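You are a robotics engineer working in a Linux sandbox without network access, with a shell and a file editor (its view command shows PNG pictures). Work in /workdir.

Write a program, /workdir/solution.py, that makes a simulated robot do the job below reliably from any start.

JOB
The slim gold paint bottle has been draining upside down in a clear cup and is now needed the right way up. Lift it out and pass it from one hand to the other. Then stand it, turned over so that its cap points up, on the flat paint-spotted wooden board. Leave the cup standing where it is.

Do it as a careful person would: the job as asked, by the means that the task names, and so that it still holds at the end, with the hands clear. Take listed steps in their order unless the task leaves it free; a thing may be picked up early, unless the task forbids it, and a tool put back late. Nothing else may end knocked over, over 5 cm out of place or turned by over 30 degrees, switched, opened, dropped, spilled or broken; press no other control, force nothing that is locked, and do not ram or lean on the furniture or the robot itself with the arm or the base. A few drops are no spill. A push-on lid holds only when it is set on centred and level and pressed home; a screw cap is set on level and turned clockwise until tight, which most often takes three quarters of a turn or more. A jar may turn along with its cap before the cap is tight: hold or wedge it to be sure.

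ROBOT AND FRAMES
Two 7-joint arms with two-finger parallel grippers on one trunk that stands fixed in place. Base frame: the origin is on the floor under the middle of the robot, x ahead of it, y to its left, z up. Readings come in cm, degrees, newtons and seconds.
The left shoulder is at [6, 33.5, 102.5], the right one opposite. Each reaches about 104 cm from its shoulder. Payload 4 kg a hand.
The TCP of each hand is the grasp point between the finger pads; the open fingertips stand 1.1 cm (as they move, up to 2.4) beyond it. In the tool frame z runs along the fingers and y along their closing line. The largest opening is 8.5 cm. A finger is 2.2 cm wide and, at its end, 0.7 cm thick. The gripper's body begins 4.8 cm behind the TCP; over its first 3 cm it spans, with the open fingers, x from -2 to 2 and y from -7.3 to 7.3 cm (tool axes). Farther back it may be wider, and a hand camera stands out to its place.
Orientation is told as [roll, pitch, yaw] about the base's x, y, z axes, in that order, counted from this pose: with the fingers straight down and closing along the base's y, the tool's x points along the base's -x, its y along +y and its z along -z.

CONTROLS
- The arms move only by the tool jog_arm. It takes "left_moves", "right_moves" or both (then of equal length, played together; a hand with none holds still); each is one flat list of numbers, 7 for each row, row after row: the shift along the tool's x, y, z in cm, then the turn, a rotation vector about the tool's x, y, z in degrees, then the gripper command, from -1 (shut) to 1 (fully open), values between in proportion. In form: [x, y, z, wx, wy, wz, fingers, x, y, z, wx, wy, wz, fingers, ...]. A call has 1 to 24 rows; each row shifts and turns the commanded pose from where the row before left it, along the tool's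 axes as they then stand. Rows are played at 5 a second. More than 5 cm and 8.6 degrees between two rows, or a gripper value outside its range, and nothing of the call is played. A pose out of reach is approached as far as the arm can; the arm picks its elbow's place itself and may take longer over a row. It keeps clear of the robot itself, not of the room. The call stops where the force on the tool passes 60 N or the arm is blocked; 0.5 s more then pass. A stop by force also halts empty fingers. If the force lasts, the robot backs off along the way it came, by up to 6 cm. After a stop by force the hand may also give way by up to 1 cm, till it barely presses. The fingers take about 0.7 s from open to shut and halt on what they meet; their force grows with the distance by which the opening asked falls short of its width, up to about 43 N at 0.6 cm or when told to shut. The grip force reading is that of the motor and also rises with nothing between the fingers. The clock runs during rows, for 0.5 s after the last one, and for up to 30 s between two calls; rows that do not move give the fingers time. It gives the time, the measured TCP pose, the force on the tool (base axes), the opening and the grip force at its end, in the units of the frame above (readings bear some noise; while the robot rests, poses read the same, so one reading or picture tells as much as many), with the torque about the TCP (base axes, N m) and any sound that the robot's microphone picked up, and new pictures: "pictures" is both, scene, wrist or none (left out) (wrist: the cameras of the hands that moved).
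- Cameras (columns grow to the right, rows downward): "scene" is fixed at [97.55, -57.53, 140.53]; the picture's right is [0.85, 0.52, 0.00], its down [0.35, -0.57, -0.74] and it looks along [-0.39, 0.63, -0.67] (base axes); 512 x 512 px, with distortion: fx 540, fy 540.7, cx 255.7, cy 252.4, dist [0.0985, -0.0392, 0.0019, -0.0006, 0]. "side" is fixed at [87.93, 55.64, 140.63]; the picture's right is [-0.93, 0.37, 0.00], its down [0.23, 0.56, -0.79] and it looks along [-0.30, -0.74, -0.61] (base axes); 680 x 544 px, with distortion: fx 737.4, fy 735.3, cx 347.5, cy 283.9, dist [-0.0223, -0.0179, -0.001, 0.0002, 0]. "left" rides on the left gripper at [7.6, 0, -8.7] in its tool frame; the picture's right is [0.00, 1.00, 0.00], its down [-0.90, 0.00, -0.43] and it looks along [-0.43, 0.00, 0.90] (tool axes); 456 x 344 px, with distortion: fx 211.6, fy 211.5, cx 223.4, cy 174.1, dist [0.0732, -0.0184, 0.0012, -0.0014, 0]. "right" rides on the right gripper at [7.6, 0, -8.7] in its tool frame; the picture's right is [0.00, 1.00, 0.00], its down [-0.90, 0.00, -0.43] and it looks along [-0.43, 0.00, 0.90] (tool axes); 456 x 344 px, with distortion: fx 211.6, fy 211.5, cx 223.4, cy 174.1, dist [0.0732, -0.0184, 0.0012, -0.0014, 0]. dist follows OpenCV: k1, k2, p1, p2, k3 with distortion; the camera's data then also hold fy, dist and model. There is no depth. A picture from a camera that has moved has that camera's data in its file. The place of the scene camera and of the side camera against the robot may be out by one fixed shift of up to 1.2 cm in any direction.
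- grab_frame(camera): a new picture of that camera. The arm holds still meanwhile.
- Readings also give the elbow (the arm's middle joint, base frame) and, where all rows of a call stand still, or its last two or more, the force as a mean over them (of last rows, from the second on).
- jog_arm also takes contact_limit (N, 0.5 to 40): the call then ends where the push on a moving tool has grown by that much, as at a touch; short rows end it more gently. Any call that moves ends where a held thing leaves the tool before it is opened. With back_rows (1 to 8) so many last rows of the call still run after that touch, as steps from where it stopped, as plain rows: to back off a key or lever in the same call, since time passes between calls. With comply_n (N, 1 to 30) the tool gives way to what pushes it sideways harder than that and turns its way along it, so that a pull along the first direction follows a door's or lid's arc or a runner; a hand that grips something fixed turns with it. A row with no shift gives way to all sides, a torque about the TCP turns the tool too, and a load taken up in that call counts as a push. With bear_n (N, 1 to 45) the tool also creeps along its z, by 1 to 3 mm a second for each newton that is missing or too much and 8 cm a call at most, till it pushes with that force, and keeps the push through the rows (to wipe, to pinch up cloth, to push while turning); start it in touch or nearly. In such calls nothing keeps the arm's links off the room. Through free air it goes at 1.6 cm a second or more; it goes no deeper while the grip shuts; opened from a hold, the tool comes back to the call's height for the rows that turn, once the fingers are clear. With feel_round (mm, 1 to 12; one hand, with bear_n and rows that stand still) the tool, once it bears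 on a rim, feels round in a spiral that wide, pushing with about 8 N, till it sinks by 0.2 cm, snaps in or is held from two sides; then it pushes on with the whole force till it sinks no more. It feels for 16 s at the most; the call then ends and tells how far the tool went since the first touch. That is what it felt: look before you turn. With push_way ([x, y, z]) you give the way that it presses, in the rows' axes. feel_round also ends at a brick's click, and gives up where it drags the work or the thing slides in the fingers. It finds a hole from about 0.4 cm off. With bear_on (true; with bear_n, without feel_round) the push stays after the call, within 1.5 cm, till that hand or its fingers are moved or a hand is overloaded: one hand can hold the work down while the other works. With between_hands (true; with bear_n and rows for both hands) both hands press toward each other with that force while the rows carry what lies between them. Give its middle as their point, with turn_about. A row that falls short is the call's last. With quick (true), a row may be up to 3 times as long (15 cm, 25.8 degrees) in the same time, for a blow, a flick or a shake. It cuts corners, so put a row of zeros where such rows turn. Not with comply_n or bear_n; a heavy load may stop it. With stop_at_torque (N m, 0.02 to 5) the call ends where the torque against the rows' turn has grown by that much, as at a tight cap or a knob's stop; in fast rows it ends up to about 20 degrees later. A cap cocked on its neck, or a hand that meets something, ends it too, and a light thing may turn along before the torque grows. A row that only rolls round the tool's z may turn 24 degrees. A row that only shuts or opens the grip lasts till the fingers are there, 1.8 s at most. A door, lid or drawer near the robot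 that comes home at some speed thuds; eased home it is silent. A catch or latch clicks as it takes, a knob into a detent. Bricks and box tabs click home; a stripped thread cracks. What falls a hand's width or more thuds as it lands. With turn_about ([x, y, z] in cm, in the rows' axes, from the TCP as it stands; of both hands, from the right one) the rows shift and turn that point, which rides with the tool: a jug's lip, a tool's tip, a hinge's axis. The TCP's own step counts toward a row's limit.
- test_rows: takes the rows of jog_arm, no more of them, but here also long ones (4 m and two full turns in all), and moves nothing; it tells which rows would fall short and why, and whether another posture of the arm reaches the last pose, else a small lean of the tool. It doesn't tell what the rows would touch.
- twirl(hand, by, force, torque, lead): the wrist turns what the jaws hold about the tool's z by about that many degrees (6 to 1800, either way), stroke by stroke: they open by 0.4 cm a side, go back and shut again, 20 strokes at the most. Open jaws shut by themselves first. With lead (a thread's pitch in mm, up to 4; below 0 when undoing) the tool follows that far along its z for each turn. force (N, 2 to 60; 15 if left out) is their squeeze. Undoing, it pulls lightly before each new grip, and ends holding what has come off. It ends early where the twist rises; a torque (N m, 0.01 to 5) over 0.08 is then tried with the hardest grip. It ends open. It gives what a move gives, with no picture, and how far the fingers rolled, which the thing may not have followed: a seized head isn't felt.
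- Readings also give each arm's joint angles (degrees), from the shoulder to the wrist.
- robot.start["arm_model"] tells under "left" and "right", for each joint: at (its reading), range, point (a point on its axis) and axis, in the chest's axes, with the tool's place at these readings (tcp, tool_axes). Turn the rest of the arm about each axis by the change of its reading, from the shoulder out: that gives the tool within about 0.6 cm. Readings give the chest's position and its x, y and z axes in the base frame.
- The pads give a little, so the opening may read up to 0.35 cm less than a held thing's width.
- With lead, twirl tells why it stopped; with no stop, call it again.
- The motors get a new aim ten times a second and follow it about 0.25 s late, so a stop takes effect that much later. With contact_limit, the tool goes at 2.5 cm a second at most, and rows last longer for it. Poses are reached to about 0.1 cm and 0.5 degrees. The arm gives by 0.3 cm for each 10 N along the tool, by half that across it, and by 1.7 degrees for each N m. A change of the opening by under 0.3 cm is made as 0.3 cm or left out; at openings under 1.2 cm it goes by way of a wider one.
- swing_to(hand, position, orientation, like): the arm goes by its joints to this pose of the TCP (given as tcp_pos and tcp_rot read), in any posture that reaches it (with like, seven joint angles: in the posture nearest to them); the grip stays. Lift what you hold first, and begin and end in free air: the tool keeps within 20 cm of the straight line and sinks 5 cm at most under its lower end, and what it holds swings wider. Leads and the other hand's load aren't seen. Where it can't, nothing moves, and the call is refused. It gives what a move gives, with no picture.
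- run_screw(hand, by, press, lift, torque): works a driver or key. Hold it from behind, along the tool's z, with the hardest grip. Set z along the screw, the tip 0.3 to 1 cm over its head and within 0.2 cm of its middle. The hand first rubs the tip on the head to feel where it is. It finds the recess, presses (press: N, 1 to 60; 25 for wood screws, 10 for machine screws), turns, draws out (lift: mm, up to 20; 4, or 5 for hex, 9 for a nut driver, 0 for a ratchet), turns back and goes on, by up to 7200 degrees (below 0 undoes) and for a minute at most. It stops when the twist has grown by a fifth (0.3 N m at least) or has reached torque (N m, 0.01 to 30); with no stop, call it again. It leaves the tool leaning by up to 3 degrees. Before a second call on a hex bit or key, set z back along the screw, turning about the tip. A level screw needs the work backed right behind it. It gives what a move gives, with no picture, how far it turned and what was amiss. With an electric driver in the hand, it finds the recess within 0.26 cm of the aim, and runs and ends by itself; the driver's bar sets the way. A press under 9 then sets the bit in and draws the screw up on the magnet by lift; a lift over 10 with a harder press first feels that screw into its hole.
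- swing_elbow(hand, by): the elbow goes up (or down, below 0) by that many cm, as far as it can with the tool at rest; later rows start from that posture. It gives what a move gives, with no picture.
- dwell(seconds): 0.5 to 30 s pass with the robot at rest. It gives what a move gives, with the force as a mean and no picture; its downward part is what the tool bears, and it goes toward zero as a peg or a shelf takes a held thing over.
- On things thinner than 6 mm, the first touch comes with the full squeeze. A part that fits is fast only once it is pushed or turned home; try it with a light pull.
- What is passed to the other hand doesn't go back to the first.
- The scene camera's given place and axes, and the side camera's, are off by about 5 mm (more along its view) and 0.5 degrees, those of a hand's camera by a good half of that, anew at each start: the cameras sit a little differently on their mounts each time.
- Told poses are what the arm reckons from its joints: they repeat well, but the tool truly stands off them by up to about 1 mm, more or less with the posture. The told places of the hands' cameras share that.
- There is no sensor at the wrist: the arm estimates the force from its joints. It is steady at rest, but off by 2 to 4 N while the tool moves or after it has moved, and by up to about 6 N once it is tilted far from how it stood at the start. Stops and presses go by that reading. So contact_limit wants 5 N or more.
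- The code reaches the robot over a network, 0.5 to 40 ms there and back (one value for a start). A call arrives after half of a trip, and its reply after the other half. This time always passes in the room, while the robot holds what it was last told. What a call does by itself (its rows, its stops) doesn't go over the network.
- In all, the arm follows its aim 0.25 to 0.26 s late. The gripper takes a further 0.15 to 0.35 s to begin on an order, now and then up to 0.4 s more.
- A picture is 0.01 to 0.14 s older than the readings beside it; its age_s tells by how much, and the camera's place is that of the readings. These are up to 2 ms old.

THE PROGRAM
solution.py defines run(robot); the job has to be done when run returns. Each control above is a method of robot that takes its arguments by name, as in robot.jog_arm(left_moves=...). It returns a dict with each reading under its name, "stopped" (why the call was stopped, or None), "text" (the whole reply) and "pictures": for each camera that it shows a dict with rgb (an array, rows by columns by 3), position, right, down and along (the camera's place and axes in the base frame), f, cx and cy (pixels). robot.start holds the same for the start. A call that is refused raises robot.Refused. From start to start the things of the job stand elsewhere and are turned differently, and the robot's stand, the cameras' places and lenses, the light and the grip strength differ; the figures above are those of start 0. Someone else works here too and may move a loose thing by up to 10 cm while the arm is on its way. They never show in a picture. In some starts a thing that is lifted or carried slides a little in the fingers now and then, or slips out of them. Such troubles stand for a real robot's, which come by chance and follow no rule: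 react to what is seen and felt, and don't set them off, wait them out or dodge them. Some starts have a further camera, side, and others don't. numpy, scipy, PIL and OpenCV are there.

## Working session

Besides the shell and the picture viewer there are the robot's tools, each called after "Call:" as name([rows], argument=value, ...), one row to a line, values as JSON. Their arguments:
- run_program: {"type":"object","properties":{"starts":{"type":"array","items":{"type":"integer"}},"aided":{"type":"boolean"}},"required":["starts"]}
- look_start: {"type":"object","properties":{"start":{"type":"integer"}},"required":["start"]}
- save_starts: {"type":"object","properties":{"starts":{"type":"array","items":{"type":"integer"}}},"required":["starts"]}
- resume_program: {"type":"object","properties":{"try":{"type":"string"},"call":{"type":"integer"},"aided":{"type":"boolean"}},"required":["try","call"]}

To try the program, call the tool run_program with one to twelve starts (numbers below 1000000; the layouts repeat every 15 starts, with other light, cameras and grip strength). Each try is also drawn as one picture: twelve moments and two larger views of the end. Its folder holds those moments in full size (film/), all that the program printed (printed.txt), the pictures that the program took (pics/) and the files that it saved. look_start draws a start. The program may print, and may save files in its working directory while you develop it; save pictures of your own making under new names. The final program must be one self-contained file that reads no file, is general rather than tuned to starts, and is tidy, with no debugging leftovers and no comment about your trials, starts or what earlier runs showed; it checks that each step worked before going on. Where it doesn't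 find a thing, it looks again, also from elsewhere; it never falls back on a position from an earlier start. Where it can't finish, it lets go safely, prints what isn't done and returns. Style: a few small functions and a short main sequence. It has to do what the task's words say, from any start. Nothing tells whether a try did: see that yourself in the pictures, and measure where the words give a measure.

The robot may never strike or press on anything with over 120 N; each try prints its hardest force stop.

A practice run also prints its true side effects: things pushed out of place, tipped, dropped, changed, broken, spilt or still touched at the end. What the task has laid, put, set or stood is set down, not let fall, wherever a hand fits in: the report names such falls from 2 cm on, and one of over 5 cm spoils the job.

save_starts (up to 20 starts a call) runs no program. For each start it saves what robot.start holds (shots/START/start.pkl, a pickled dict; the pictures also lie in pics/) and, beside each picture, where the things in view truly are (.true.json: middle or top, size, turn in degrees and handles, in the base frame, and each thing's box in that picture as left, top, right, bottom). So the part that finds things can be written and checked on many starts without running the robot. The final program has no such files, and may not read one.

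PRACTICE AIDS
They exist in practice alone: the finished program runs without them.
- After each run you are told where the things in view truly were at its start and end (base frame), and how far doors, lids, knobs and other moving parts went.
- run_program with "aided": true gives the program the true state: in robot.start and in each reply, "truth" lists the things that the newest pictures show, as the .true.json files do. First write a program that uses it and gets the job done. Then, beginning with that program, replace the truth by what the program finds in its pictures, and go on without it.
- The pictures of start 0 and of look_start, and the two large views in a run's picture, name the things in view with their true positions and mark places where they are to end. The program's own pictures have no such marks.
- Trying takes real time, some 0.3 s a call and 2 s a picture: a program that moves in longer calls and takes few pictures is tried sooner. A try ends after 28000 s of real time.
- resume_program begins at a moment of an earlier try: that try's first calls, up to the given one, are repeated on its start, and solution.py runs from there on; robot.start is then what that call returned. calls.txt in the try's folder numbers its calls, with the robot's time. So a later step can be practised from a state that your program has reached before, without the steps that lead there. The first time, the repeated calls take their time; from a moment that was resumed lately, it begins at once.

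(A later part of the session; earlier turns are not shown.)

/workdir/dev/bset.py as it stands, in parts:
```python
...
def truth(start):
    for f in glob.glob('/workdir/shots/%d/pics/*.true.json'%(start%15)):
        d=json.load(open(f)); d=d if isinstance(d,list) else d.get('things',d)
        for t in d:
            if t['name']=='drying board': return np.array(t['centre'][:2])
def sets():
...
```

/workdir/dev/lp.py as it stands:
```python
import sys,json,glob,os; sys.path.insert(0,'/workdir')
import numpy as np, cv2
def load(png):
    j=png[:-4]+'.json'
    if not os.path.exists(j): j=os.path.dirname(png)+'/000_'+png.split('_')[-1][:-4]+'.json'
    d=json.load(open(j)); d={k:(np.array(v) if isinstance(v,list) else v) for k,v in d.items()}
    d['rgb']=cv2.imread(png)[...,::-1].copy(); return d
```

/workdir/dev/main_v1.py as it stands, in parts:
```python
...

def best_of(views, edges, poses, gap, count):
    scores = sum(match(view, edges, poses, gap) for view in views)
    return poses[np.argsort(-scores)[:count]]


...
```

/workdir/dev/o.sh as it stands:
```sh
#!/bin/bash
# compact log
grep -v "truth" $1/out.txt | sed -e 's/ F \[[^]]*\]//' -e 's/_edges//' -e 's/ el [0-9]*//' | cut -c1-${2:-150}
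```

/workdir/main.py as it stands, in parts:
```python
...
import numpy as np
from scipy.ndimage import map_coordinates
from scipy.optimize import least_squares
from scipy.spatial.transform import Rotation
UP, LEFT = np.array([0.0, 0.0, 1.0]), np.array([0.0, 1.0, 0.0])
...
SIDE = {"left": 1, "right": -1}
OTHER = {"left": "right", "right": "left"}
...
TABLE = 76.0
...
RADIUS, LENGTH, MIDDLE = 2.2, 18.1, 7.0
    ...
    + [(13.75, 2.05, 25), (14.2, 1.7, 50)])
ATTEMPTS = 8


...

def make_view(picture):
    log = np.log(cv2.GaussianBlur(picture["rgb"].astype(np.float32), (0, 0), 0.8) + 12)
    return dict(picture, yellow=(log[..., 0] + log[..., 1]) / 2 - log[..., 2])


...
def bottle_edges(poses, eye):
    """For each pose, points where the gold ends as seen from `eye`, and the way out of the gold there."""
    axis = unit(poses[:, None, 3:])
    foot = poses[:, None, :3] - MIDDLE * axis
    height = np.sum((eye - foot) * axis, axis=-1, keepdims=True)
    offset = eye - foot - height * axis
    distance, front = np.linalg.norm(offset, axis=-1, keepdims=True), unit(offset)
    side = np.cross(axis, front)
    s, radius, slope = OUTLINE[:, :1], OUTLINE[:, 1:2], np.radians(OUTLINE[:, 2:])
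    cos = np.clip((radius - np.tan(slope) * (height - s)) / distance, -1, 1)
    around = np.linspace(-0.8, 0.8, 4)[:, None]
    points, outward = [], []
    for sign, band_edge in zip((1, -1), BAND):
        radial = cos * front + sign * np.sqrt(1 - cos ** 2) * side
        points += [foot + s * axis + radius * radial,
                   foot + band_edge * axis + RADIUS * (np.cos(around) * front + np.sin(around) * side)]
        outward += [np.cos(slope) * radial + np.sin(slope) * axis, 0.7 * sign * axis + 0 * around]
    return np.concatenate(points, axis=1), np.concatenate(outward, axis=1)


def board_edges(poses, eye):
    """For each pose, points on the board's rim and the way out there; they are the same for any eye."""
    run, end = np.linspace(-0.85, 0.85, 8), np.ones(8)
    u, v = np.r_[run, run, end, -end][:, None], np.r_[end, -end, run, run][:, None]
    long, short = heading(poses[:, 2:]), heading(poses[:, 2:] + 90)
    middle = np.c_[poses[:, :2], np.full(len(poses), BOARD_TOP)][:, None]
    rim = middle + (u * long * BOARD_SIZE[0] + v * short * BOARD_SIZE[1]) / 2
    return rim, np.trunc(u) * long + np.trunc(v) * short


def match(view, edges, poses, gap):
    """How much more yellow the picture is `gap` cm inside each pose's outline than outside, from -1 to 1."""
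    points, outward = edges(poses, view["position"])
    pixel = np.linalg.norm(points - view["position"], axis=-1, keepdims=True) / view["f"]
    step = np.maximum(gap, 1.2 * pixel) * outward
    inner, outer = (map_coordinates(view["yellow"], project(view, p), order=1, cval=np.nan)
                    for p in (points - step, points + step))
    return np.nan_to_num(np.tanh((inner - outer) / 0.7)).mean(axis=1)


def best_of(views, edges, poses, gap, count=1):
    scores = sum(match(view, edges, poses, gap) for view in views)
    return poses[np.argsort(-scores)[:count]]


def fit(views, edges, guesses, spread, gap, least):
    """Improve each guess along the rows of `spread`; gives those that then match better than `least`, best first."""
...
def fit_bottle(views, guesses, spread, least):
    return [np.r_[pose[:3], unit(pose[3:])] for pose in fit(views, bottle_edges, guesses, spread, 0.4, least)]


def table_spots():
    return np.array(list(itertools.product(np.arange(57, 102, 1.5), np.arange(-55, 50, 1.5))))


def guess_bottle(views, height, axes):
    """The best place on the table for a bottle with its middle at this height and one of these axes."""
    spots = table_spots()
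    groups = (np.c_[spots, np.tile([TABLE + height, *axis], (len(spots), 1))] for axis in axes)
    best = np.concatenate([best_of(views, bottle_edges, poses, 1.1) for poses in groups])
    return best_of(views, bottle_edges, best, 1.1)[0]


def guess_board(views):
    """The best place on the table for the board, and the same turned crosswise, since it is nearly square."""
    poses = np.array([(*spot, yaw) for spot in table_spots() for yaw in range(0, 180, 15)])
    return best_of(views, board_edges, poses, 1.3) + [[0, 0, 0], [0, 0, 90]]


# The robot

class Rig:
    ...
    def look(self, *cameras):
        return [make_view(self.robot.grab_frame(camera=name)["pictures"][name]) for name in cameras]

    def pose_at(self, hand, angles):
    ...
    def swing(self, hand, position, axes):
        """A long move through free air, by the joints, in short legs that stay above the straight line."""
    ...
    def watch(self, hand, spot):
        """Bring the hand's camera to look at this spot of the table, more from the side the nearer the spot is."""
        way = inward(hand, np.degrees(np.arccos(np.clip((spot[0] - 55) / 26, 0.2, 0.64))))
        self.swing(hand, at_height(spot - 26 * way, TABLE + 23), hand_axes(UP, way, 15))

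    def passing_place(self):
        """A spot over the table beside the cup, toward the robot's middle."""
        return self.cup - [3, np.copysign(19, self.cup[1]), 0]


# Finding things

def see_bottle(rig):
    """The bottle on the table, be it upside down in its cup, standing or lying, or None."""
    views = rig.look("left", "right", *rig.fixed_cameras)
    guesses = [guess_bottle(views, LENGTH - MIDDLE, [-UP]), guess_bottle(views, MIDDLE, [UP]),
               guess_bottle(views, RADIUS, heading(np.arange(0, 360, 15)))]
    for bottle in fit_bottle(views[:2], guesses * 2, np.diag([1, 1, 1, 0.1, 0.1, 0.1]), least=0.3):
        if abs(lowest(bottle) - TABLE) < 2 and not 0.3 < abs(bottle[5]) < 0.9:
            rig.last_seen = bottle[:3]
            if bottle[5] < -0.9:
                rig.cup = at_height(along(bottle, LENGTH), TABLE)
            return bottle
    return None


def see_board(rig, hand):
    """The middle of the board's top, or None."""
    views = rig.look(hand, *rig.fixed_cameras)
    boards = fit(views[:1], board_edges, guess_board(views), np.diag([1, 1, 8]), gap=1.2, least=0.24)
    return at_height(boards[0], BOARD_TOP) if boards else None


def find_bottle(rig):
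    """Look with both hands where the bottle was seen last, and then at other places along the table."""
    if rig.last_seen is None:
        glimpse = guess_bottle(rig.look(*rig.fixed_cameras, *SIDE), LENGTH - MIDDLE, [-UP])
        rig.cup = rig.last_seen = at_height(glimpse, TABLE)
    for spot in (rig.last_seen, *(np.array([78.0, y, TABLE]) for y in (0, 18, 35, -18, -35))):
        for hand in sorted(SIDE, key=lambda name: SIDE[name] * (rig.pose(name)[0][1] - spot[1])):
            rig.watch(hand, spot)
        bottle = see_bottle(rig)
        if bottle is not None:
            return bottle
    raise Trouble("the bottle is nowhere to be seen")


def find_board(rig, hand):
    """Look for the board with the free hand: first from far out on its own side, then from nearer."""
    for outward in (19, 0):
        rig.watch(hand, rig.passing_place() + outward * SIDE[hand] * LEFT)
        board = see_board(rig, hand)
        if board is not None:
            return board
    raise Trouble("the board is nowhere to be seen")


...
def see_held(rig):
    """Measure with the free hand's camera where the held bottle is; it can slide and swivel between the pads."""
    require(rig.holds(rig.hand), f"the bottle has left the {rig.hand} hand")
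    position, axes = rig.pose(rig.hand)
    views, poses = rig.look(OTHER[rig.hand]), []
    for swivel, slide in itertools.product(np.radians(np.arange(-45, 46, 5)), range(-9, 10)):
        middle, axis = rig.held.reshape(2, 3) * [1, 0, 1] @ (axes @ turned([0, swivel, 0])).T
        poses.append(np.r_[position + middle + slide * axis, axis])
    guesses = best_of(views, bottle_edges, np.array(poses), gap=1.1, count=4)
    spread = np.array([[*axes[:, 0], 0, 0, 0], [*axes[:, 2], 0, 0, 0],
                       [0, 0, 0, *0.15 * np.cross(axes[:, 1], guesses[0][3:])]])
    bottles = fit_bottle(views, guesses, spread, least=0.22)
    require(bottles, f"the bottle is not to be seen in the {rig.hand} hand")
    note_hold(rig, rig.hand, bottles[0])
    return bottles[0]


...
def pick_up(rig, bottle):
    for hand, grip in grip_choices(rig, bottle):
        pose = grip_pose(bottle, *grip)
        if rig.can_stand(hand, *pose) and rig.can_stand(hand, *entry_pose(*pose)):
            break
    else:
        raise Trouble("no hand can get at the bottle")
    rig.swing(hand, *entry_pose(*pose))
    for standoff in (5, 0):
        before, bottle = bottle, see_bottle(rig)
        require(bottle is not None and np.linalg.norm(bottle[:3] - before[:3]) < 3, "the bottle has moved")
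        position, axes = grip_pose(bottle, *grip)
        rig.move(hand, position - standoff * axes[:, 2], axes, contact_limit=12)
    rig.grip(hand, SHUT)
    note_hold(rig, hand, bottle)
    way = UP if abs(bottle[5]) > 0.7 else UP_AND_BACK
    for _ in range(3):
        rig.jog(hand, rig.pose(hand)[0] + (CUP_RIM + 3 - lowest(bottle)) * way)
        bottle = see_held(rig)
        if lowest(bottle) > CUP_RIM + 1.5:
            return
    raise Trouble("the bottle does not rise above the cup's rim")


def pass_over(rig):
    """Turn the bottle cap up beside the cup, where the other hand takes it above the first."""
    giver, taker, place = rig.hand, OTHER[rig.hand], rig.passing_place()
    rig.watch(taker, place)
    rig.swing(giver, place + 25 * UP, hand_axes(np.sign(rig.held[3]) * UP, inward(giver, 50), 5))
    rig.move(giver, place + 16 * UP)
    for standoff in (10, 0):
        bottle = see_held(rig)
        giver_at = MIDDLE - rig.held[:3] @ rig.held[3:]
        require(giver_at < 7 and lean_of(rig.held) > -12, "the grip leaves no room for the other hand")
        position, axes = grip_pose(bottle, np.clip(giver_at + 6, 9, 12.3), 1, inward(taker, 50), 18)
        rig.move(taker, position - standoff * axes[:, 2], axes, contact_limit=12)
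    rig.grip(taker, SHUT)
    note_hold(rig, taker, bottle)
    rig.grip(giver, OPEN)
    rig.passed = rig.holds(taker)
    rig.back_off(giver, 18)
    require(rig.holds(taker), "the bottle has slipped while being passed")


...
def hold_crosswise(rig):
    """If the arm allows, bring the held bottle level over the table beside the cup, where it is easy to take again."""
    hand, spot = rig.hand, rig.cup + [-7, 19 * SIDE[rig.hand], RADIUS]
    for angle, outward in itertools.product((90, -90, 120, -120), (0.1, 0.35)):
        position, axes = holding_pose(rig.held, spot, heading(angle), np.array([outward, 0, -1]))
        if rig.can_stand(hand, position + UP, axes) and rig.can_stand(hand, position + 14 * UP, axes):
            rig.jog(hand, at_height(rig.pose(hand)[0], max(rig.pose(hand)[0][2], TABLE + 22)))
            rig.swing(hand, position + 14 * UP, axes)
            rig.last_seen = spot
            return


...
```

```bash
cd /workdir && sed -e 's/ el [0-9]*//' -e 's/_edges//' -e 's/others.*//' -e "s/, ('e cap.*//" -e 's/\[[-0-9]*, [-0-9]*, [-0-9]*, [-0-9]*, [-0-9]*, [-0-9]*, [-0-9]*\]//' runs/029_start45009/out.txt | grep -v "truth left" | awk '/ w [0-4]\./ {if (!h) {print p3; print p2; print p1}; h=1; print; next} /STOP/ {print p2; print p1; print} {h=(h && /fit|truth| l t/); p3=p2; p2=p1; p1=$0}' | cut -c1-150 | sed -n '26,130p'
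```

```text
69 jog_a r t 126.1 [72.0, -13.62, 85.05] F [-1.5, 0.5, -3.9] w 4.4 31.7   
70 jog_a r t 128.0 [72.03, -13.62, 98.59] F [-0.9, 0.3, -4.4] w 4.31 30.5   
77 jog_a r t 134.6 [72.0, -13.63, 98.56] F [-1.4, 0.5, -4.8] w 4.31 29.4   
78 swing r t 139.0 [69.58, -8.1, 98.26] F [-0.2, 1.3, -1.3] w 4.28 28.5   
79 swing r t 142.3 [68.47, -12.01, 92.03] F [0.0, -0.3, -1.1] w 4.28 28.5   
80 jog_a r t 147.8 [68.42, -12.02, 82.54] F [-0.7, -0.8, -1.4] w 4.28 28.4   
81 jog_a r t 150.7 [68.46, -12.06, 78.69] F [-0.5, -0.1, -0.3] w 4.28 27.6  STOP stopped in row 12 (right hand): the force on the tool changed by as m
   truth right [('ottle', [67.9, -13.2, 78.2], 90), ('board', [74.0, -31.3, 76.3], 0)
   fit bottle [ 67.64 -14.12  78.25   0.01   1.13   0.01] [0.26 0.58] 
104 jog_a r t 190.8 [67.66, -10.53, 78.69] F [-1.0, -0.4, 0.5] w 7.67 0.0   
105 jog_a r t 193.1 [67.67, -10.51, 78.67] F [-0.6, -1.1, 1.1] w 4.45 31.7   
106 jog_a r t 195.2 [60.84, -10.57, 92.19] F [0.8, -0.4, -0.4] w 4.45 31.4   
113 jog_a r t 200.9 [60.83, -10.51, 98.02] F [0.9, -0.5, -2.1] w 4.45 31.6   
114 swing r t 202.3 [68.42, -10.87, 92.8] F [-0.9, -0.1, -0.9] w 4.45 31.5   
115 jog_a r t 207.8 [68.4, -10.81, 83.23] F [-0.6, -1.2, -0.6] w 4.37 30.0   
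116 jog_a r t 211.2 [68.36, -10.86, 78.71] F [-0.5, -0.2, 0.0] w 4.37 29.7  STOP stopped in row 13 (right hand): the force on the tool changed by as m
   truth right [('ottle', [68.9, -13.6, 78.2], 90), ('board', [74.0, -31.3, 76.3], 0)
   fit bottle [ 68.75 -14.23  78.39  -0.02   1.15   0.02] [0.27 0.58] 
139 jog_a r t 250.9 [68.54, -10.54, 79.13] F [-0.1, -0.5, -0.5] w 7.64 0.0   
140 jog_a r t 253.1 [68.55, -10.53, 79.17] F [0.0, -0.6, -0.5] w 4.4 31.2   
141 jog_a r t 255.2 [61.83, -10.54, 92.53] F [-1.1, -0.8, -1.3] w 4.4 31.3   
143 jog_a r t 256.6 [59.75, -10.49, 96.67] F [0.0, 0.3, -1.1] w 4.4 31.2   
150 jog_a r t 262.1 [59.75, -10.51, 98.02] F [0.1, 1.1, -2.3] w 4.4 31.5   
151 swing r t 264.4 [68.18, -18.44, 94.14] F [-1.1, -0.8, -2.8] w 4.4 31.1   
152 jog_a r t 269.7 [68.2, -18.42, 84.74] F [-1.0, -1.8, -0.3] w 4.4 31.8   
153 jog_a r t 273.1 [68.24, -18.32, 80.1] F [-1.6, -1.6, -2.7] w 4.4 31.4  STOP stopped in row 15 (right hand): the force on the tool changed by as mu
   truth right [('ottle', [67.9, -22.4, 78.4], 93), ('board', [74.0, -31.3, 76.3], 0)
   fit bottle [ 67.58 -23.27  78.56   0.07   1.09  -0.05] [0.22 0.57] 
176 jog_a r t 315.9 [67.78, -19.58, 78.79] F [0.3, -1.1, 0.5] w 7.67 0.1   
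177 jog_a r t 318.1 [67.8, -19.61, 78.77] F [0.4, -1.0, 0.5] w 4.45 32.0   
178 jog_a r t 319.4 [64.1, -19.57, 86.12] F [0.1, -0.3, -0.5] w 1.76 1.5  STOP stopped in row 5 (right hand): the held thing left the tool; the comman
   truth right [('ottle', [65.2, -21.6, 78.1], 90), ('board', [74.0, -31.3, 76.3], 0)
   fit bottle [ 63.21 -11.47  84.21  -0.53   0.91   1.15] [0.54 0.18] 
203 jog_a r t 363.6 [65.2, -22.57, 81.59] F [1.3, 0.3, -1.9] w 8.01 0.1  STOP stopped in row 19 (right hand): the force on the tool changed by as much
   truth right [('ottle', [65.2, -22.9, 78.1], 90), ('board', [70.5, -38.0, 76.3], 0)
   fit bottle [ 64.47 -23.37  78.23   0.67   0.76   0.01] [0.48 0.49] 
226 jog_a r t 400.4 [66.81, -20.51, 78.88] F [-0.4, -1.2, 0.8] w 7.73 0.1   
227 jog_a r t 402.4 [66.82, -20.5, 78.92] F [-0.4, -1.2, 1.1] w 4.37 30.8   
228 jog_a r t 404.5 [60.09, -20.62, 92.4] F [-0.4, -0.2, -1.1] w 4.37 31.7   
235 jog_a r t 410.5 [60.03, -20.57, 97.98] F [0.2, 0.9, -1.7] w 4.28 29.8   
236 swing r t 413.4 [68.37, -10.55, 93.03] F [0.3, -0.3, -0.4] w 4.28 29.0   
237 jog_a r t 418.7 [68.37, -10.7, 83.6] F [-1.3, -1.4, -1.7] w 4.28 29.0   
238 jog_a r t 422.0 [68.3, -10.73, 79.03] F [-1.1, -0.7, 0.7] w 4.28 29.1  STOP stopped in row 14 (right hand): the force on the tool changed by as mu
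   truth right [('ottle', [68.0, -13.6, 78.1], 90), ('board', [70.5, -38.0, 76.3], 0)
   fit bottle [ 67.81 -14.38  78.4   -0.01   1.19   0.01] [0.25 0.6 ] 
261 jog_a r t 462.6 [67.74, -10.86, 78.82] F [-1.2, -1.5, -0.3] w 7.67 0.1   
262 jog_a r t 464.3 [67.79, -10.84, 78.83] F [0.4, -0.9, -0.2] w 4.4 31.6   
263 jog_a r t 465.5 [64.21, -10.82, 86.13] F [-0.5, -0.6, -0.3] w 3.28 0.1  STOP stopped in row 5 (right hand): the held thing left the tool; the comm
```

```bash
cd /workdir && python - <<'EOF'
s = open('main.py').read()
def rep(old, new):
    global s
    assert s.count(old) == 1, old
    s = s.replace(old, new)
def between(a, b):
    return s[s.index(a):s.index(b)]
rep("from scipy.ndimage import map_coordinates\n", "from scipy.ndimage import map_coordinates, maximum_filter\n")
rep('''ATTEMPTS = 8
''', '''IN_CUP = [(TABLE + LENGTH - MIDDLE, 0, 0, -1)]                # the ways the bottle can rest: height and direction
STANDING = [(TABLE + MIDDLE, 0, 0, 1)]
LYING = [(TABLE + RADIUS, np.cos(angle), np.sin(angle), 0) for angle in np.radians(range(0, 360, 15))]
ATTEMPTS = 8
''')
rep('''def make_view(picture):
    log = np.log(cv2.GaussianBlur(picture["rgb"].astype(np.float32), (0, 0), 0.8) + 12)
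    return dict(picture, yellow=(log[..., 0] + log[..., 1]) / 2 - log[..., 2])
''', '''def make_view(picture, fixed):
    log = np.log(cv2.GaussianBlur(picture["rgb"].astype(np.float32), (0, 0), 0.8) + 12)
    return dict(picture, fixed=fixed, yellow=(log[..., 0] + log[..., 1]) / 2 - log[..., 2])
''')
rep('''    """For each pose, points where the gold ends as seen from `eye`, and the way out of the gold there."""
''', '''    """For each pose, points where the gold ends as seen from `eye` and the way out there; then the step's size."""
''')
rep('''    return np.concatenate(points, axis=1), np.concatenate(outward, axis=1)
''', '''    return np.concatenate(points, axis=1), np.concatenate(outward, axis=1), 0.7
''')
rep('''    """For each pose, points on the board's rim and the way out there; they are the same for any eye."""
''', '''    """For each pose, points on the board's rim and the way out there, for any eye; then the step's size."""
''')
rep('''    return rim, np.trunc(u) * long + np.trunc(v) * short
''', '''    return rim, np.trunc(u) * long + np.trunc(v) * short, 0.3
''')
rep('''    points, outward = edges(poses, view["position"])
''', '''    points, outward, contrast = edges(poses, view["position"])
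''')
rep("np.tanh((inner - outer) / 0.7)", "np.tanh((inner - outer) / contrast)")
rep("def best_of(views, edges, poses, gap, count=1):", "def best_of(views, edges, poses, gap, count):")
rep(between("def table_spots():", "# The robot\n"), '''def search_table(views, edges, rests, gap):
    """The best pose that consists of a place on the table within reach and one of `rests`.

    The fixed cameras are not quite where they are told, so their match counts for the neighbouring places too.
    """
    xs, ys, found = np.arange(57, 97, 1.5), np.arange(-55, 50, 1.5), []
    for rest in rests:
        poses = np.array([(x, y, *rest) for x in xs for y in ys])
        scores = sum(maximum_filter(match(view, edges, poses, gap).reshape(len(xs), -1), 3 if view["fixed"] else 1)
                     for view in views)
        found.append((scores.max(), poses[scores.argmax()]))
    return max(found, key=lambda item: item[0])[1]


''')
rep('''        return [make_view(self.robot.grab_frame(camera=name)["pictures"][name]) for name in cameras]
''', '''        return [make_view(self.robot.grab_frame(camera=name)["pictures"][name], name not in SIDE) for name in cameras]
''')
rep(between("def see_bottle(rig):", "    for bottle in fit_bottle(views[:2]"), '''def see_bottle(rig, before=None):
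    """The bottle as it rests on the table, or None. After a sighting `before`, it has to point the same way."""
    views = rig.look("left", "right", *rig.fixed_cameras)
    if before is None:
        guesses = [search_table(views, bottle_edges, rests, gap=1.1) for rests in (IN_CUP, STANDING, LYING)]
    else:
        guesses = [before, search_table(views, bottle_edges, [before[2:]], gap=1.1)]
''')
rep('''    boards = fit(views[:1], board_edges, guess_board(views), np.diag([1, 1, 8]), gap=1.2, least=0.24)
''', '''    guess = search_table(views, board_edges, [[yaw] for yaw in range(0, 180, 15)], gap=1.3)
    boards = fit(views[:1], board_edges, [guess, guess + [0, 0, 90]], np.diag([1, 1, 8]), gap=1.2, least=0.42)
''')
rep('''        glimpse = guess_bottle(rig.look(*rig.fixed_cameras, *SIDE), LENGTH - MIDDLE, [-UP])
''', '''        glimpse = search_table(rig.look(*rig.fixed_cameras, *SIDE), bottle_edges, IN_CUP, gap=1.1)
''')
rep("before, bottle = bottle, see_bottle(rig)\n", "before, bottle = bottle, see_bottle(rig, bottle)\n")
open('main.py', 'w').write(s)
EOF
awk 'length > 120' main.py
cat > dev/beval2.py <<'EOF'
import sys; sys.path.insert(0,'/workdir/dev')
from bset import *
from main import *
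import pickle
from multiprocessing import Pool
def job(item):
    run,start,k,v=item; t=truth(start)
    if run==13 and start==17: t=np.array([70.8,-26.5])
    views=[make_view(load(p),i>0) for i,p in enumerate(v)]; out=[]
    for vs in (views,views[:2]):
        g=search_table(vs,board_edges,[[y] for y in range(0,180,15)],1.3)
        if len(vs)==2 and np.array_equal(g,g0): out.append(out[0]); continue
        g0=g
        b=fit(vs[:1],board_edges,[g,g+[0,0,90]],np.diag([1,1,8]),1.2,-9)[0]
        out.append((np.linalg.norm(b[:2]-t),float(match(vs[0],board_edges,b[None],1.2)[0])))
    # score where there is no board: the best fit started 16 cm aside
    b=fit(views[:1],board_edges,[np.r_[t+[0,-17],0],np.r_[t+[0,17],45]],np.diag([1,1,8]),1.2,-9)
    b=[x for x in b if np.linalg.norm(x[:2]-t)>8]
    return item[:3],out,float(match(views[0],board_edges,b[0][None],1.2)[0]) if b else 0
if __name__=='__main__':
    with Pool(2) as p: R=p.map(job,[s for s in sets() if s[0]<28],chunksize=4)
    for i in (0,1):
        e=np.array([r[1][i] for r in R]); print('views',3-i,'err p50/p95/max',np.percentile(e[:,0],[50,95,100]).round(2),'score min/p2/p50',np.percentile(e[:,1],[0,2,50]).round(2))
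        print('  worst err',[(r[0],np.round(r[1][i],2).tolist()) for r in sorted(R,key=lambda r:-r[1][i][0])[:5]])
        print('  worst score',[(r[0],np.round(r[1][i],2).tolist()) for r in sorted(R,key=lambda r:r[1][i][1])[:5]])
    print('no board',np.percentile([r[2] for r in R],[50,90,98,100]).round(2))
EOF
time OMP_NUM_THREADS=1 python dev/beval2.py
```

```text
views 3 err p50/p95/max [0.41 1.23 2.79] score min/p2/p50 [0.43 0.57 0.73]
  worst err [((26, 3307, 0), [2.79, 0.68]), ((24, 36, 3), [2.09, 0.75]), ((21, 50, 0), [2.05, 0.43]), ((21, 46, 0), [1.67, 0.72]), ((26, 26109, 0), [1.6, 0.65])]
  worst score [((21, 50, 0), [2.05, 0.43]), ((24, 41, 1), [0.3, 0.55]), ((23, 48, 0), [0.73, 0.57]), ((21, 33, 0), [0.7, 0.57]), ((13, 18, 0), [0.61, 0.57])]
views 2 err p50/p95/max [0.41 1.23 2.79] score min/p2/p50 [0.43 0.57 0.73]
  worst err [((26, 3307, 0), [2.79, 0.68]), ((24, 36, 3), [2.09, 0.75]), ((21, 50, 0), [2.05, 0.43]), ((21, 46, 0), [1.67, 0.72]), ((26, 26109, 0), [1.6, 0.65])]
  worst score [((21, 50, 0), [2.05, 0.43]), ((24, 41, 1), [0.3, 0.55]), ((23, 48, 0), [0.73, 0.57]), ((21, 33, 0), [0.7, 0.57]), ((13, 18, 0), [0.61, 0.57])]
no board [0.12 0.31 0.41 0.48]
real	2m17.343s
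user	3m54.221s
sys	0m36.408s
```

```bash
cd /workdir && cat main.py dev/hooks.py dev/faults.py > solution.py
cat > dev/plan.json <<'EOF'
{"36": [["toss","right",2,0,-6,0]],
 "45": [["toss","right",2,0,-6,0]],
 "42": [["drop","left",2]],
 "50": [["right_first"]],
 "54": [["blind",4]],
 "55": [["blind",2]]}
EOF
```

```text
(no output)
```

Call:
run_program(starts=[45009,36,45,42,50,54,55], aided=true)

```text
start 45009: the program ran to its end; ended at 100 s after 68 calls; force stops 0; side effects: none; picture: runs/030_start45009/film.png
truly, at the start (base frame, cm): gold paint bottle middle [74.2, 3.9, 86.4], turned -54.0 degrees; drying board middle [74.0, -31.3, 76.3], turned -150.0 degrees
truly, at the end (base frame, cm): gold paint bottle middle [73.8, -31.1, 84.3], turned -45.0 degrees; drying board middle [74.0, -31.3, 76.3], turned -150.0 degrees; gold paint bottle cap middle [73.8, -31.1, 92.7], turned -45.0 degrees; grey floor tile middle [88.0, -36.0, 76.4], turned -85.0 degrees; clear drip cup middle [75.0, 5.0, 81.0], turned -90.0 degrees; single doorway tile middle [88.0, -27.5, 78.9], turned -90.0 degrees; bare floor tile middle [96.5, -36.0, 76.3], turned -93.0 degrees; primed floor tile middle [96.5, -28.0, 76.4], turned -89.0 degrees; earth stone paint bottle cap middle [102.8, -48.6, 87.0], turned -98.0 degrees; earth stone paint bottle middle [102.8, -48.6, 81.1], turned -98.0 degrees; red basecoat brush middle [96.5, -18.2, 76.4], turned 5.0 degrees; rough plaster cast middle [91.0, 5.0, 76.6], turned -90.0 degrees
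Done: the bottle has changed hands and stands cap up on the board.

start 36: the program ran to its end; ended at 217 s after 140 calls; force stops 0; side effects: none; picture: runs/030_start36/film.png
truly, at the start (base frame, cm): gold paint bottle middle [84.2, 8.9, 86.4], turned -54.0 degrees; drying board middle [75.1, -7.5, 76.3], turned 111.0 degrees
truly, at the end (base frame, cm): gold paint bottle middle [74.9, -7.3, 84.3], turned -37.0 degrees; drying board middle [74.9, -7.5, 76.3], turned 112.0 degrees; gold paint bottle cap middle [74.9, -7.3, 92.7], turned -37.0 degrees; clear drip cup middle [85.0, 10.0, 81.0], turned -90.0 degrees; single doorway tile middle [98.0, -22.5, 78.9], turned -90.0 degrees; grey floor tile middle [98.0, -31.0, 76.4], turned -85.0 degrees
Trouble: the bottle has left the right hand
Trouble: the bottle cannot be stood on the board with this grip
Done: the bottle has changed hands and stands cap up on the board.

start 45: the program ran to its end; ended at 219 s after 144 calls; force stops 0; side effects: none; picture: runs/030_start45/film.png
truly, at the start (base frame, cm): gold paint bottle middle [84.2, 13.8, 86.4], turned -54.0 degrees; drying board middle [82.5, -16.5, 76.3], turned -4.0 degrees
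truly, at the end (base frame, cm): gold paint bottle middle [82.3, -16.5, 84.3], turned -38.0 degrees; drying board middle [82.5, -16.8, 76.3], turned -2.0 degrees; gold paint bottle cap middle [82.3, -16.5, 92.7], turned -38.0 degrees; clear drip cup middle [85.0, 15.0, 81.0], turned -90.0 degrees; grey floor tile middle [98.0, -26.0, 76.4], turned -85.0 degrees; single doorway tile middle [98.0, -17.5, 78.9], turned -90.0 degrees; bare floor tile middle [106.5, -26.0, 76.3], turned -93.0 degrees; primed floor tile middle [106.5, -18.0, 76.4], turned -89.0 degrees; red basecoat brush middle [106.5, -8.2, 76.4], turned 5.0 degrees; rough plaster cast middle [101.0, 15.0, 76.6], turned -90.0 degrees; yellow stippling brush middle [105.2, -2.4, 76.4], turned -6.0 degrees
Trouble: the bottle has left the right hand
Trouble: the bottle cannot be stood on the board with this grip
Done: the bottle has changed hands and stands cap up on the board.

start 42: the program ran to its end; ended at 174 s after 105 calls; force stops 0; side effects: none; picture: runs/030_start42/film.png
truly, at the start (base frame, cm): gold paint bottle middle [84.2, 8.8, 86.4], turned -54.0 degrees; drying board middle [74.9, -23.0, 76.3], turned 78.0 degrees
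truly, at the end (base frame, cm): gold paint bottle middle [75.1, -22.9, 84.3], turned -27.0 degrees; drying board middle [74.9, -23.0, 76.3], turned 78.0 degrees; gold paint bottle cap middle [75.1, -22.9, 92.7], turned -27.0 degrees; clear drip cup middle [85.0, 10.0, 81.0], turned -90.0 degrees; single doorway tile middle [98.0, -22.5, 78.9], turned -90.0 degrees; grey floor tile middle [98.0, -31.0, 76.4], turned -85.0 degrees
Trouble: the bottle has left the left hand
Done: the bottle has changed hands and stands cap up on the board.

start 50: the program ran to its end; ended at 105 s after 70 calls; force stops 0; side effects: none; picture: runs/030_start50/film.png
truly, at the start (base frame, cm): gold paint bottle middle [84.2, 8.9, 86.4], turned -54.0 degrees; drying board middle [85.5, -15.2, 76.3], turned -96.0 degrees; clear drip cup middle [85.0, 10.0, 81.0], turned -90.0 degrees; gold paint bottle cap middle [84.9, 9.8, 78.1], turned -54.0 degrees
truly, at the end (base frame, cm): gold paint bottle middle [85.3, -15.3, 84.3], turned 159.0 degrees; drying board middle [85.5, -15.2, 76.3], turned -96.0 degrees; gold paint bottle cap middle [85.3, -15.3, 92.7], turned 159.0 degrees; clear drip cup middle [85.0, 10.0, 81.0], turned -90.0 degrees; single doorway tile middle [98.0, -22.5, 78.9], turned -90.0 degrees; rough plaster cast middle [101.0, 10.0, 76.6], turned -90.0 degrees; yellow stippling brush middle [105.2, -7.4, 76.4], turned -6.0 degrees; grey floor tile middle [98.0, -31.0, 76.4], turned -85.0 degrees; stirring rod middle [106.5, 2.5, 76.3], turned 0.0 degrees; red basecoat brush middle [106.5, -13.2, 76.4], turned 5.0 degrees; blue mop brush middle [107.2, -2.8, 76.4], turned 1.0 degrees; primed floor tile middle [106.5, -23.0, 76.4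], turned -89.0 degrees; bare floor tile middle [106.5, -31.0, 76.3], turned -93.0 degrees; sanding block middle [112.5, 10.5, 77.5], turned -81.0 degrees
Done: the bottle has changed hands and stands cap up on the board.

start 54: the program ran to its end; ended at 220 s after 141 calls; force stops 0; side effects: none; picture: runs/030_start54/film.png
truly, at the start (base frame, cm): gold paint bottle middle [74.2, 3.9, 86.4], turned -54.0 degrees; drying board middle [74.0, -31.3, 76.3], turned -150.0 degrees; clear drip cup middle [75.0, 5.0, 81.0], turned -90.0 degrees; gold paint bottle cap middle [74.9, 4.8, 78.1], turned -54.0 degrees
truly, at the end (base frame, cm): gold paint bottle middle [74.1, -30.9, 84.3], turned -5.0 degrees; drying board middle [74.0, -31.3, 76.3], turned -150.0 degrees; gold paint bottle cap middle [74.1, -30.9, 92.7], turned -5.0 degrees; grey floor tile middle [88.0, -36.0, 76.4], turned -85.0 degrees; clear drip cup middle [75.0, 5.0, 81.0], turned -90.0 degrees; single doorway tile middle [88.0, -27.5, 78.9], turned -90.0 degrees; bare floor tile middle [96.5, -36.0, 76.3], turned -93.0 degrees; primed floor tile middle [96.5, -28.0, 76.4], turned -89.0 degrees; earth stone paint bottle cap middle [102.8, -48.6, 87.0], turned -98.0 degrees; earth stone paint bottle middle [102.8, -48.6, 81.1], turned -98.0 degrees; red basecoat brush middle [96.5, -18.2, 76.4], turned 5.0 degrees; rough plaster cast middle [91.0, 5.0, 76.6], turned -90.0 degrees
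Trouble: injected
Trouble: the bottle is not to be seen in the right hand
Done: the bottle has changed hands and stands cap up on the board.

start 55: the program ran to its end; ended at 195 s after 112 calls; force stops 0; side effects: none; picture: runs/030_start55/film.png
truly, at the start (base frame, cm): gold paint bottle middle [79.2, 13.8, 86.4], turned -54.0 degrees; drying board middle [71.6, -12.6, 76.3], turned -10.0 degrees; clear drip cup middle [80.0, 15.0, 81.0], turned -90.0 degrees; gold paint bottle cap middle [79.9, 14.8, 78.1], turned -54.0 degrees
truly, at the end (base frame, cm): gold paint bottle middle [71.5, -12.5, 84.3], turned -46.0 degrees; drying board middle [71.6, -12.6, 76.3], turned -10.0 degrees; gold paint bottle cap middle [71.5, -12.5, 92.7], turned -46.0 degrees; clear drip cup middle [80.0, 15.0, 81.0], turned -90.0 degrees; grey floor tile middle [93.0, -26.0, 76.4], turned -85.0 degrees; single doorway tile middle [93.0, -17.5, 78.9], turned -90.0 degrees; primed floor tile middle [101.5, -18.0, 76.4], turned -89.0 degrees; bare floor tile middle [101.5, -26.0, 76.3], turned -93.0 degrees
Trouble: injected
Done: the bottle has changed hands and stands cap up on the board.
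```

```bash
cd /workdir && dev/o.sh runs/030_start54 140 | sed -n 34,72p; grep -h "fit bottle" runs/030_start*/out.txt | awk -F'[][]' '{print $4}' | awk '{s=0; for(i=1;i<=NF;i++) s+=$i; printf "%d:%.2f\n", NF, s/NF}' | sort | awk -F: '{if (c[$1]++<8) printf "%s ", $0}'
```

```text
### BLIND
48 jog_a l t 91.1 [57.28, -10.73, 98.99] w 7.67 0.1 [2, 48, -46, 118, 5, -46, 32]  
49 jog_a r t 92.1 [73.77, -30.6, 98.04] w 4.36 23.6 [-46, 52, -44, 102, 75, -27, -20]  
50 swing r t 96.6 [79.15, -24.97, 98.12] w 4.36 23.7 [-20, 48, -52, 75, 62, 41, 16]  
51 swing_to REFUSED it found no way there; nothing moved
52 jog_a r t 101.9 [79.14, -24.88, 88.61] w 4.36 24.1 [-16, 52, -42, 82, 71, 29, 3]  
53 jog_a r t 105.6 [79.19, -24.89, 83.64] w 4.32 22.0 [-13, 55, -35, 84, 80, 23, -7] STOP stopped in row 16 (right hand): the force on the t
54 jog_a r t 107.1 [79.12, -24.9, 83.66] w 7.7 0.2 [-14, 56, -36, 84, 79, 24, -6]  
55 jog_a r t 108.6 [71.74, -25.85, 93.09] w 7.7 0.1 [-21, 41, -43, 96, 70, 26, -1]  
56 jog_a r t 109.5 [71.74, -25.82, 99.03] w 7.7 0.0 [-25, 39, -52, 91, 61, 35, 9]  
57 swing l t 111.8 [55.7, 5.75, 99.01] w 7.67 0.0 [-24, 44, -45, 131, 34, -46, 17]  
58 swing r t 115.2 [69.26, -34.52, 102.0] w 7.7 0.0 [-42, 31, -36, 105, 102, -17, -37]  
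59 swing r t 117.5 [55.67, -34.28, 98.98] w 7.7 0.1 [-68, 47, -43, 116, 108, -48, -31]  
   fit bottle [ 82.03 -25.32  78.66   0.06   1.05  -0.06] [0.39 0.41] others [0.4  0.13 0.12 0.07 0.07]
64 swing r t 125.1 [85.99, -39.05, 98.44] w 7.7 0.1 [-30, 52, -46, 76, 78, 22, 17]  
65 swing r t 129.2 [78.58, -17.52, 91.98] w 7.7 0.0 [13, 67, -44, 29, 65, 87, 52]  
   fit bottle [ 82.06 -25.33  78.49   0.06   1.16  -0.08] [0.39 0.58] others [0.48 0.48 0.48]
70 jog_a r t 133.9 [80.55, -19.89, 83.6] w 7.7 0.0 [10, 73, -43, 32, 67, 80, 49]  
   fit bottle [ 82.06 -25.21  78.58   0.06   1.23  -0.07] [0.27 0.56] others [0.42 0.41 0.41]
75 jog_a r t 137.2 [81.92, -21.33, 79.33] w 7.7 0.2 [10, 77, -42, 31, 68, 76, 50]  
76 jog_a r t 138.9 [81.94, -21.36, 79.35] w 4.28 23.7 [9, 77, -42, 31, 68, 76, 50]  
77 jog_a r t 141.2 [75.15, -21.28, 93.08] w 4.28 23.2 [5, 59, -45, 49, 64, 82, 45]  
   fit bottle [ 75.19 -25.23  92.63   0.05   1.    -0.08] [0.21] others [0.21 0.21 0.19]
79 jog_a l t 142.6 [55.71, 5.71, 99.01] w 7.67 0.0 [-24, 44, -45, 131, 34, -46, 17]  
80 jog_a r t 143.9 [75.19, -21.27, 97.97] w 4.28 23.9 [6, 58, -47, 43, 63, 88, 49]  
81 swing r t 145.4 [67.95, -10.02, 93.26] w 4.28 23.1 [16, 63, -48, 36, 56, 97, 48]  
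82 jog_a r t 150.7 [67.91, -10.15, 83.74] w 4.28 23.7 [14, 67, -45, 46, 56, 86, 42]  
83 jog_a r t 153.9 [67.95, -10.15, 79.38] w 4.25 23.5 [14, 70, -43, 48, 57, 81, 40] STOP stopped in row 14 (right hand): the force on the to
84 jog_a r t 155.6 [67.95, -10.15, 79.38] w 7.67 0.1 [14, 70, -43, 48, 57, 81, 40]  
85 jog_a r t 157.1 [66.68, -7.04, 90.89] w 7.67 0.1 [19, 63, -43, 38, 52, 94, 45]  
86 jog_a r t 158.2 [66.69, -6.98, 99.01] w 7.67 0.0 [24, 62, -41, 23, 52, 105, 54]  
87 swing r t 161.7 [89.85, -32.47, 101.98] w 7.67 0.1 [-7, 55, -41, 52, 74, 52, 21]  
88 swing r t 165.4 [85.65, -42.19, 102.08] w 7.67 0.0 [-36, 49, -36, 80, 105, -8, -22]  
89 swing r t 168.6 [55.0, -36.39, 99.05] w 7.67 0.0 [-67, 51, -42, 105, 126, -58, -44]  
90 swing l t 171.0 [54.97, 8.66, 99.05] w 7.67 0.0 [-34, 46, -45, 126, 66, -40, -2]  
   fit bottle [ 67.77 -14.13  78.43  -0.     1.23  -0.03] [0.48 0.46] others [0.47 0.36 0.36 0.36 0.32]
95 swing r t 178.6 [86.92, -33.31, 98.43] w 7.67 0.2 [-26, 52, -44, 77, 84, 17, 3]  
96 swing r t 183.0 [65.88, -7.01, 92.03] w 7.67 0.0 [19, 61, -44, 44, 55, 92, 40]  
   fit bottle [ 67.87 -14.15  78.04  -0.     1.06  -0.03] [0.43 0.66] others [0.55 0.55 0.55]
1:0.21 1:0.24 1:0.26 1:0.29 1:0.32 1:0.32 1:0.33 1:0.34 2:0.36 2:0.37 2:0.40 2:0.40 2:0.40 2:0.41 2:0.41 2:0.41 
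```

```bash
cd /workdir && python - <<'EOF'
s = open('main.py').read()
def rep(old, new):
    global s
    assert s.count(old) == 1, old
    s = s.replace(old, new)
rep('''        return self.cup - [3, np.copysign(19, self.cup[1]), 0]
''', '''        return self.cup - [3, np.copysign(19, self.cup[1]), 0]

    def stand_by(self, hand, outward):
        """Let the hand watch the spot that lies this far from the passing place toward its own side."""
        self.watch(hand, self.passing_place() + outward * SIDE[hand] * LEFT)
''')
rep('''        rig.watch(hand, rig.passing_place() + outward * SIDE[hand] * LEFT)
''', '''        rig.stand_by(hand, outward)
''')
rep('''    rig.watch(taker, place)
''', '''    rig.stand_by(taker, outward=0)
''')
rep('''            rig.swing(hand, position + 14 * UP, axes)
''', '''            rig.stand_by(OTHER[hand], outward=19)
            rig.swing(hand, position + 14 * UP, axes)
''')
rep("least=0.22)", "least=0.18)")
open('main.py', 'w').write(s)
EOF
cat main.py dev/hooks.py dev/faults.py > solution.py
cat > dev/plan.json <<'EOF'
{"54": [["blind",4]],
 "55": [["blind",2]],
 "56": [["blind",3]],
 "57": [["blind",1]],
 "58": [["blind",5]]}
EOF
```

```text
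(no output)
```

Call:
run_program(starts=[54,55,56,57,58], aided=true)

```text
start 54: the program ran to its end; ended at 180 s after 112 calls; force stops 0; side effects: none; picture: runs/031_start54/film.png
truly, at the start (base frame, cm): gold paint bottle middle [74.2, 3.9, 86.4], turned -54.0 degrees; drying board middle [74.0, -31.3, 76.3], turned -150.0 degrees; clear drip cup middle [75.0, 5.0, 81.0], turned -90.0 degrees; gold paint bottle cap middle [74.9, 4.8, 78.1], turned -54.0 degrees
truly, at the end (base frame, cm): gold paint bottle middle [74.1, -31.0, 84.3], turned -40.0 degrees; drying board middle [74.0, -31.3, 76.3], turned -150.0 degrees; gold paint bottle cap middle [74.1, -31.0, 92.7], turned -40.0 degrees; grey floor tile middle [88.0, -36.0, 76.4], turned -85.0 degrees; clear drip cup middle [75.0, 5.0, 81.0], turned -90.0 degrees; single doorway tile middle [88.0, -27.5, 78.9], turned -90.0 degrees; bare floor tile middle [96.5, -36.0, 76.3], turned -93.0 degrees; primed floor tile middle [96.5, -28.0, 76.4], turned -89.0 degrees; earth stone paint bottle cap middle [102.8, -48.6, 87.0], turned -98.0 degrees; earth stone paint bottle middle [102.8, -48.6, 81.1], turned -98.0 degrees; rough plaster cast middle [91.0, 5.0, 76.6], turned -90.0 degrees; red basecoat brush middle [96.5, -18.2, 76.4], turned 5.0 degrees
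Trouble: injected
Done: the bottle has changed hands and stands cap up on the board.

start 55: the program ran to its end; ended at 201 s after 113 calls; force stops 0; side effects: none; picture: runs/031_start55/film.png
truly, at the start (base frame, cm): gold paint bottle middle [79.2, 13.8, 86.4], turned -54.0 degrees; drying board middle [71.6, -12.6, 76.3], turned -10.0 degrees; clear drip cup middle [80.0, 15.0, 81.0], turned -90.0 degrees; gold paint bottle cap middle [79.9, 14.8, 78.1], turned -54.0 degrees
truly, at the end (base frame, cm): gold paint bottle middle [71.4, -12.5, 84.3], turned -46.0 degrees; drying board middle [71.6, -12.6, 76.3], turned -10.0 degrees; gold paint bottle cap middle [71.4, -12.5, 92.7], turned -46.0 degrees; clear drip cup middle [80.0, 15.0, 81.0], turned -90.0 degrees; single doorway tile middle [93.0, -17.5, 78.9], turned -90.0 degrees; grey floor tile middle [93.0, -26.0, 76.4], turned -85.0 degrees; primed floor tile middle [101.5, -18.0, 76.4], turned -89.0 degrees; bare floor tile middle [101.5, -26.0, 76.3], turned -93.0 degrees
Trouble: injected
Done: the bottle has changed hands and stands cap up on the board.

start 56: the program ran to its end; ended at 204 s after 115 calls; force stops 0; side effects: none; picture: runs/031_start56/film.png
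truly, at the start (base frame, cm): gold paint bottle middle [79.2, 8.8, 86.4], turned -54.0 degrees; drying board middle [72.9, -2.7, 76.3], turned 95.0 degrees; clear drip cup middle [80.0, 10.0, 81.0], turned -90.0 degrees; gold paint bottle cap middle [79.9, 9.8, 78.1], turned -54.0 degrees
truly, at the end (base frame, cm): gold paint bottle middle [73.0, -2.6, 84.3], turned -93.0 degrees; drying board middle [72.9, -2.7, 76.3], turned 95.0 degrees; gold paint bottle cap middle [73.0, -2.6, 92.7], turned -93.0 degrees; clear drip cup middle [80.0, 10.0, 81.0], turned -90.0 degrees; single doorway tile middle [93.0, -22.5, 78.9], turned -90.0 degrees; grey floor tile middle [93.0, -31.0, 76.4], turned -85.0 degrees; rough plaster cast middle [96.0, 10.0, 76.6], turned -90.0 degrees; yellow stippling brush middle [100.2, -7.4, 76.4], turned -6.0 degrees; red basecoat brush middle [101.5, -13.2, 76.4], turned 5.0 degrees; primed floor tile middle [101.5, -23.0, 76.4], turned -89.0 degrees; stirring rod middle [101.5, 2.5, 76.3], turned 0.0 degrees; blue mop brush middle [102.2, -2.8, 76.4], turned 1.0 degrees
Trouble: injected
Done: the bottle has changed hands and stands cap up on the board.

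start 57: the program ran to its end; ended at 215 s after 127 calls; force stops 0; side effects: none; picture: runs/031_start57/film.png
truly, at the start (base frame, cm): gold paint bottle middle [84.2, 8.8, 86.4], turned -54.0 degrees; drying board middle [74.9, -23.0, 76.3], turned 78.0 degrees
truly, at the end (base frame, cm): gold paint bottle middle [74.9, -23.2, 84.3], turned -37.0 degrees; drying board middle [74.9, -23.0, 76.3], turned 78.0 degrees; gold paint bottle cap middle [74.9, -23.2, 92.7], turned -37.0 degrees; clear drip cup middle [85.0, 10.0, 81.0], turned -90.0 degrees; grey floor tile middle [98.0, -31.0, 76.4], turned -85.0 degrees; single doorway tile middle [98.0, -22.5, 78.9], turned -90.0 degrees; bare floor tile middle [106.5, -31.0, 76.3], turned -93.0 degrees
truly, parts that move: turntable power key slides from 0 (shut) to 2 (open) mm: -0 at the start, -0 to -0 on the way, -0 at the end
Trouble: injected
Trouble: the bottle has left the left hand
Done: the bottle has changed hands and stands cap up on the board.

start 58: the program ran to its end; ended at 170 s after 114 calls; force stops 0; side effects: none; picture: runs/031_start58/film.png
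truly, at the start (base frame, cm): gold paint bottle middle [79.2, 3.8, 86.4], turned -54.0 degrees; drying board middle [71.5, -33.3, 76.3], turned 10.0 degrees; clear drip cup middle [80.0, 5.0, 81.0], turned -90.0 degrees; gold paint bottle cap middle [79.9, 4.8, 78.1], turned -54.0 degrees
truly, at the end (base frame, cm): gold paint bottle middle [71.2, -32.9, 84.3], turned -55.0 degrees; drying board middle [71.5, -33.3, 76.3], turned 10.0 degrees; gold paint bottle cap middle [71.2, -32.9, 92.7], turned -55.0 degrees; grey floor tile middle [93.0, -36.0, 76.4], turned -85.0 degrees; clear drip cup middle [80.0, 5.0, 81.0], turned -90.0 degrees; single doorway tile middle [93.0, -27.5, 78.9], turned -90.0 degrees; bare floor tile middle [101.5, -36.0, 76.3], turned -93.0 degrees
Trouble: injected
Done: the bottle has changed hands and stands cap up on the board.
```

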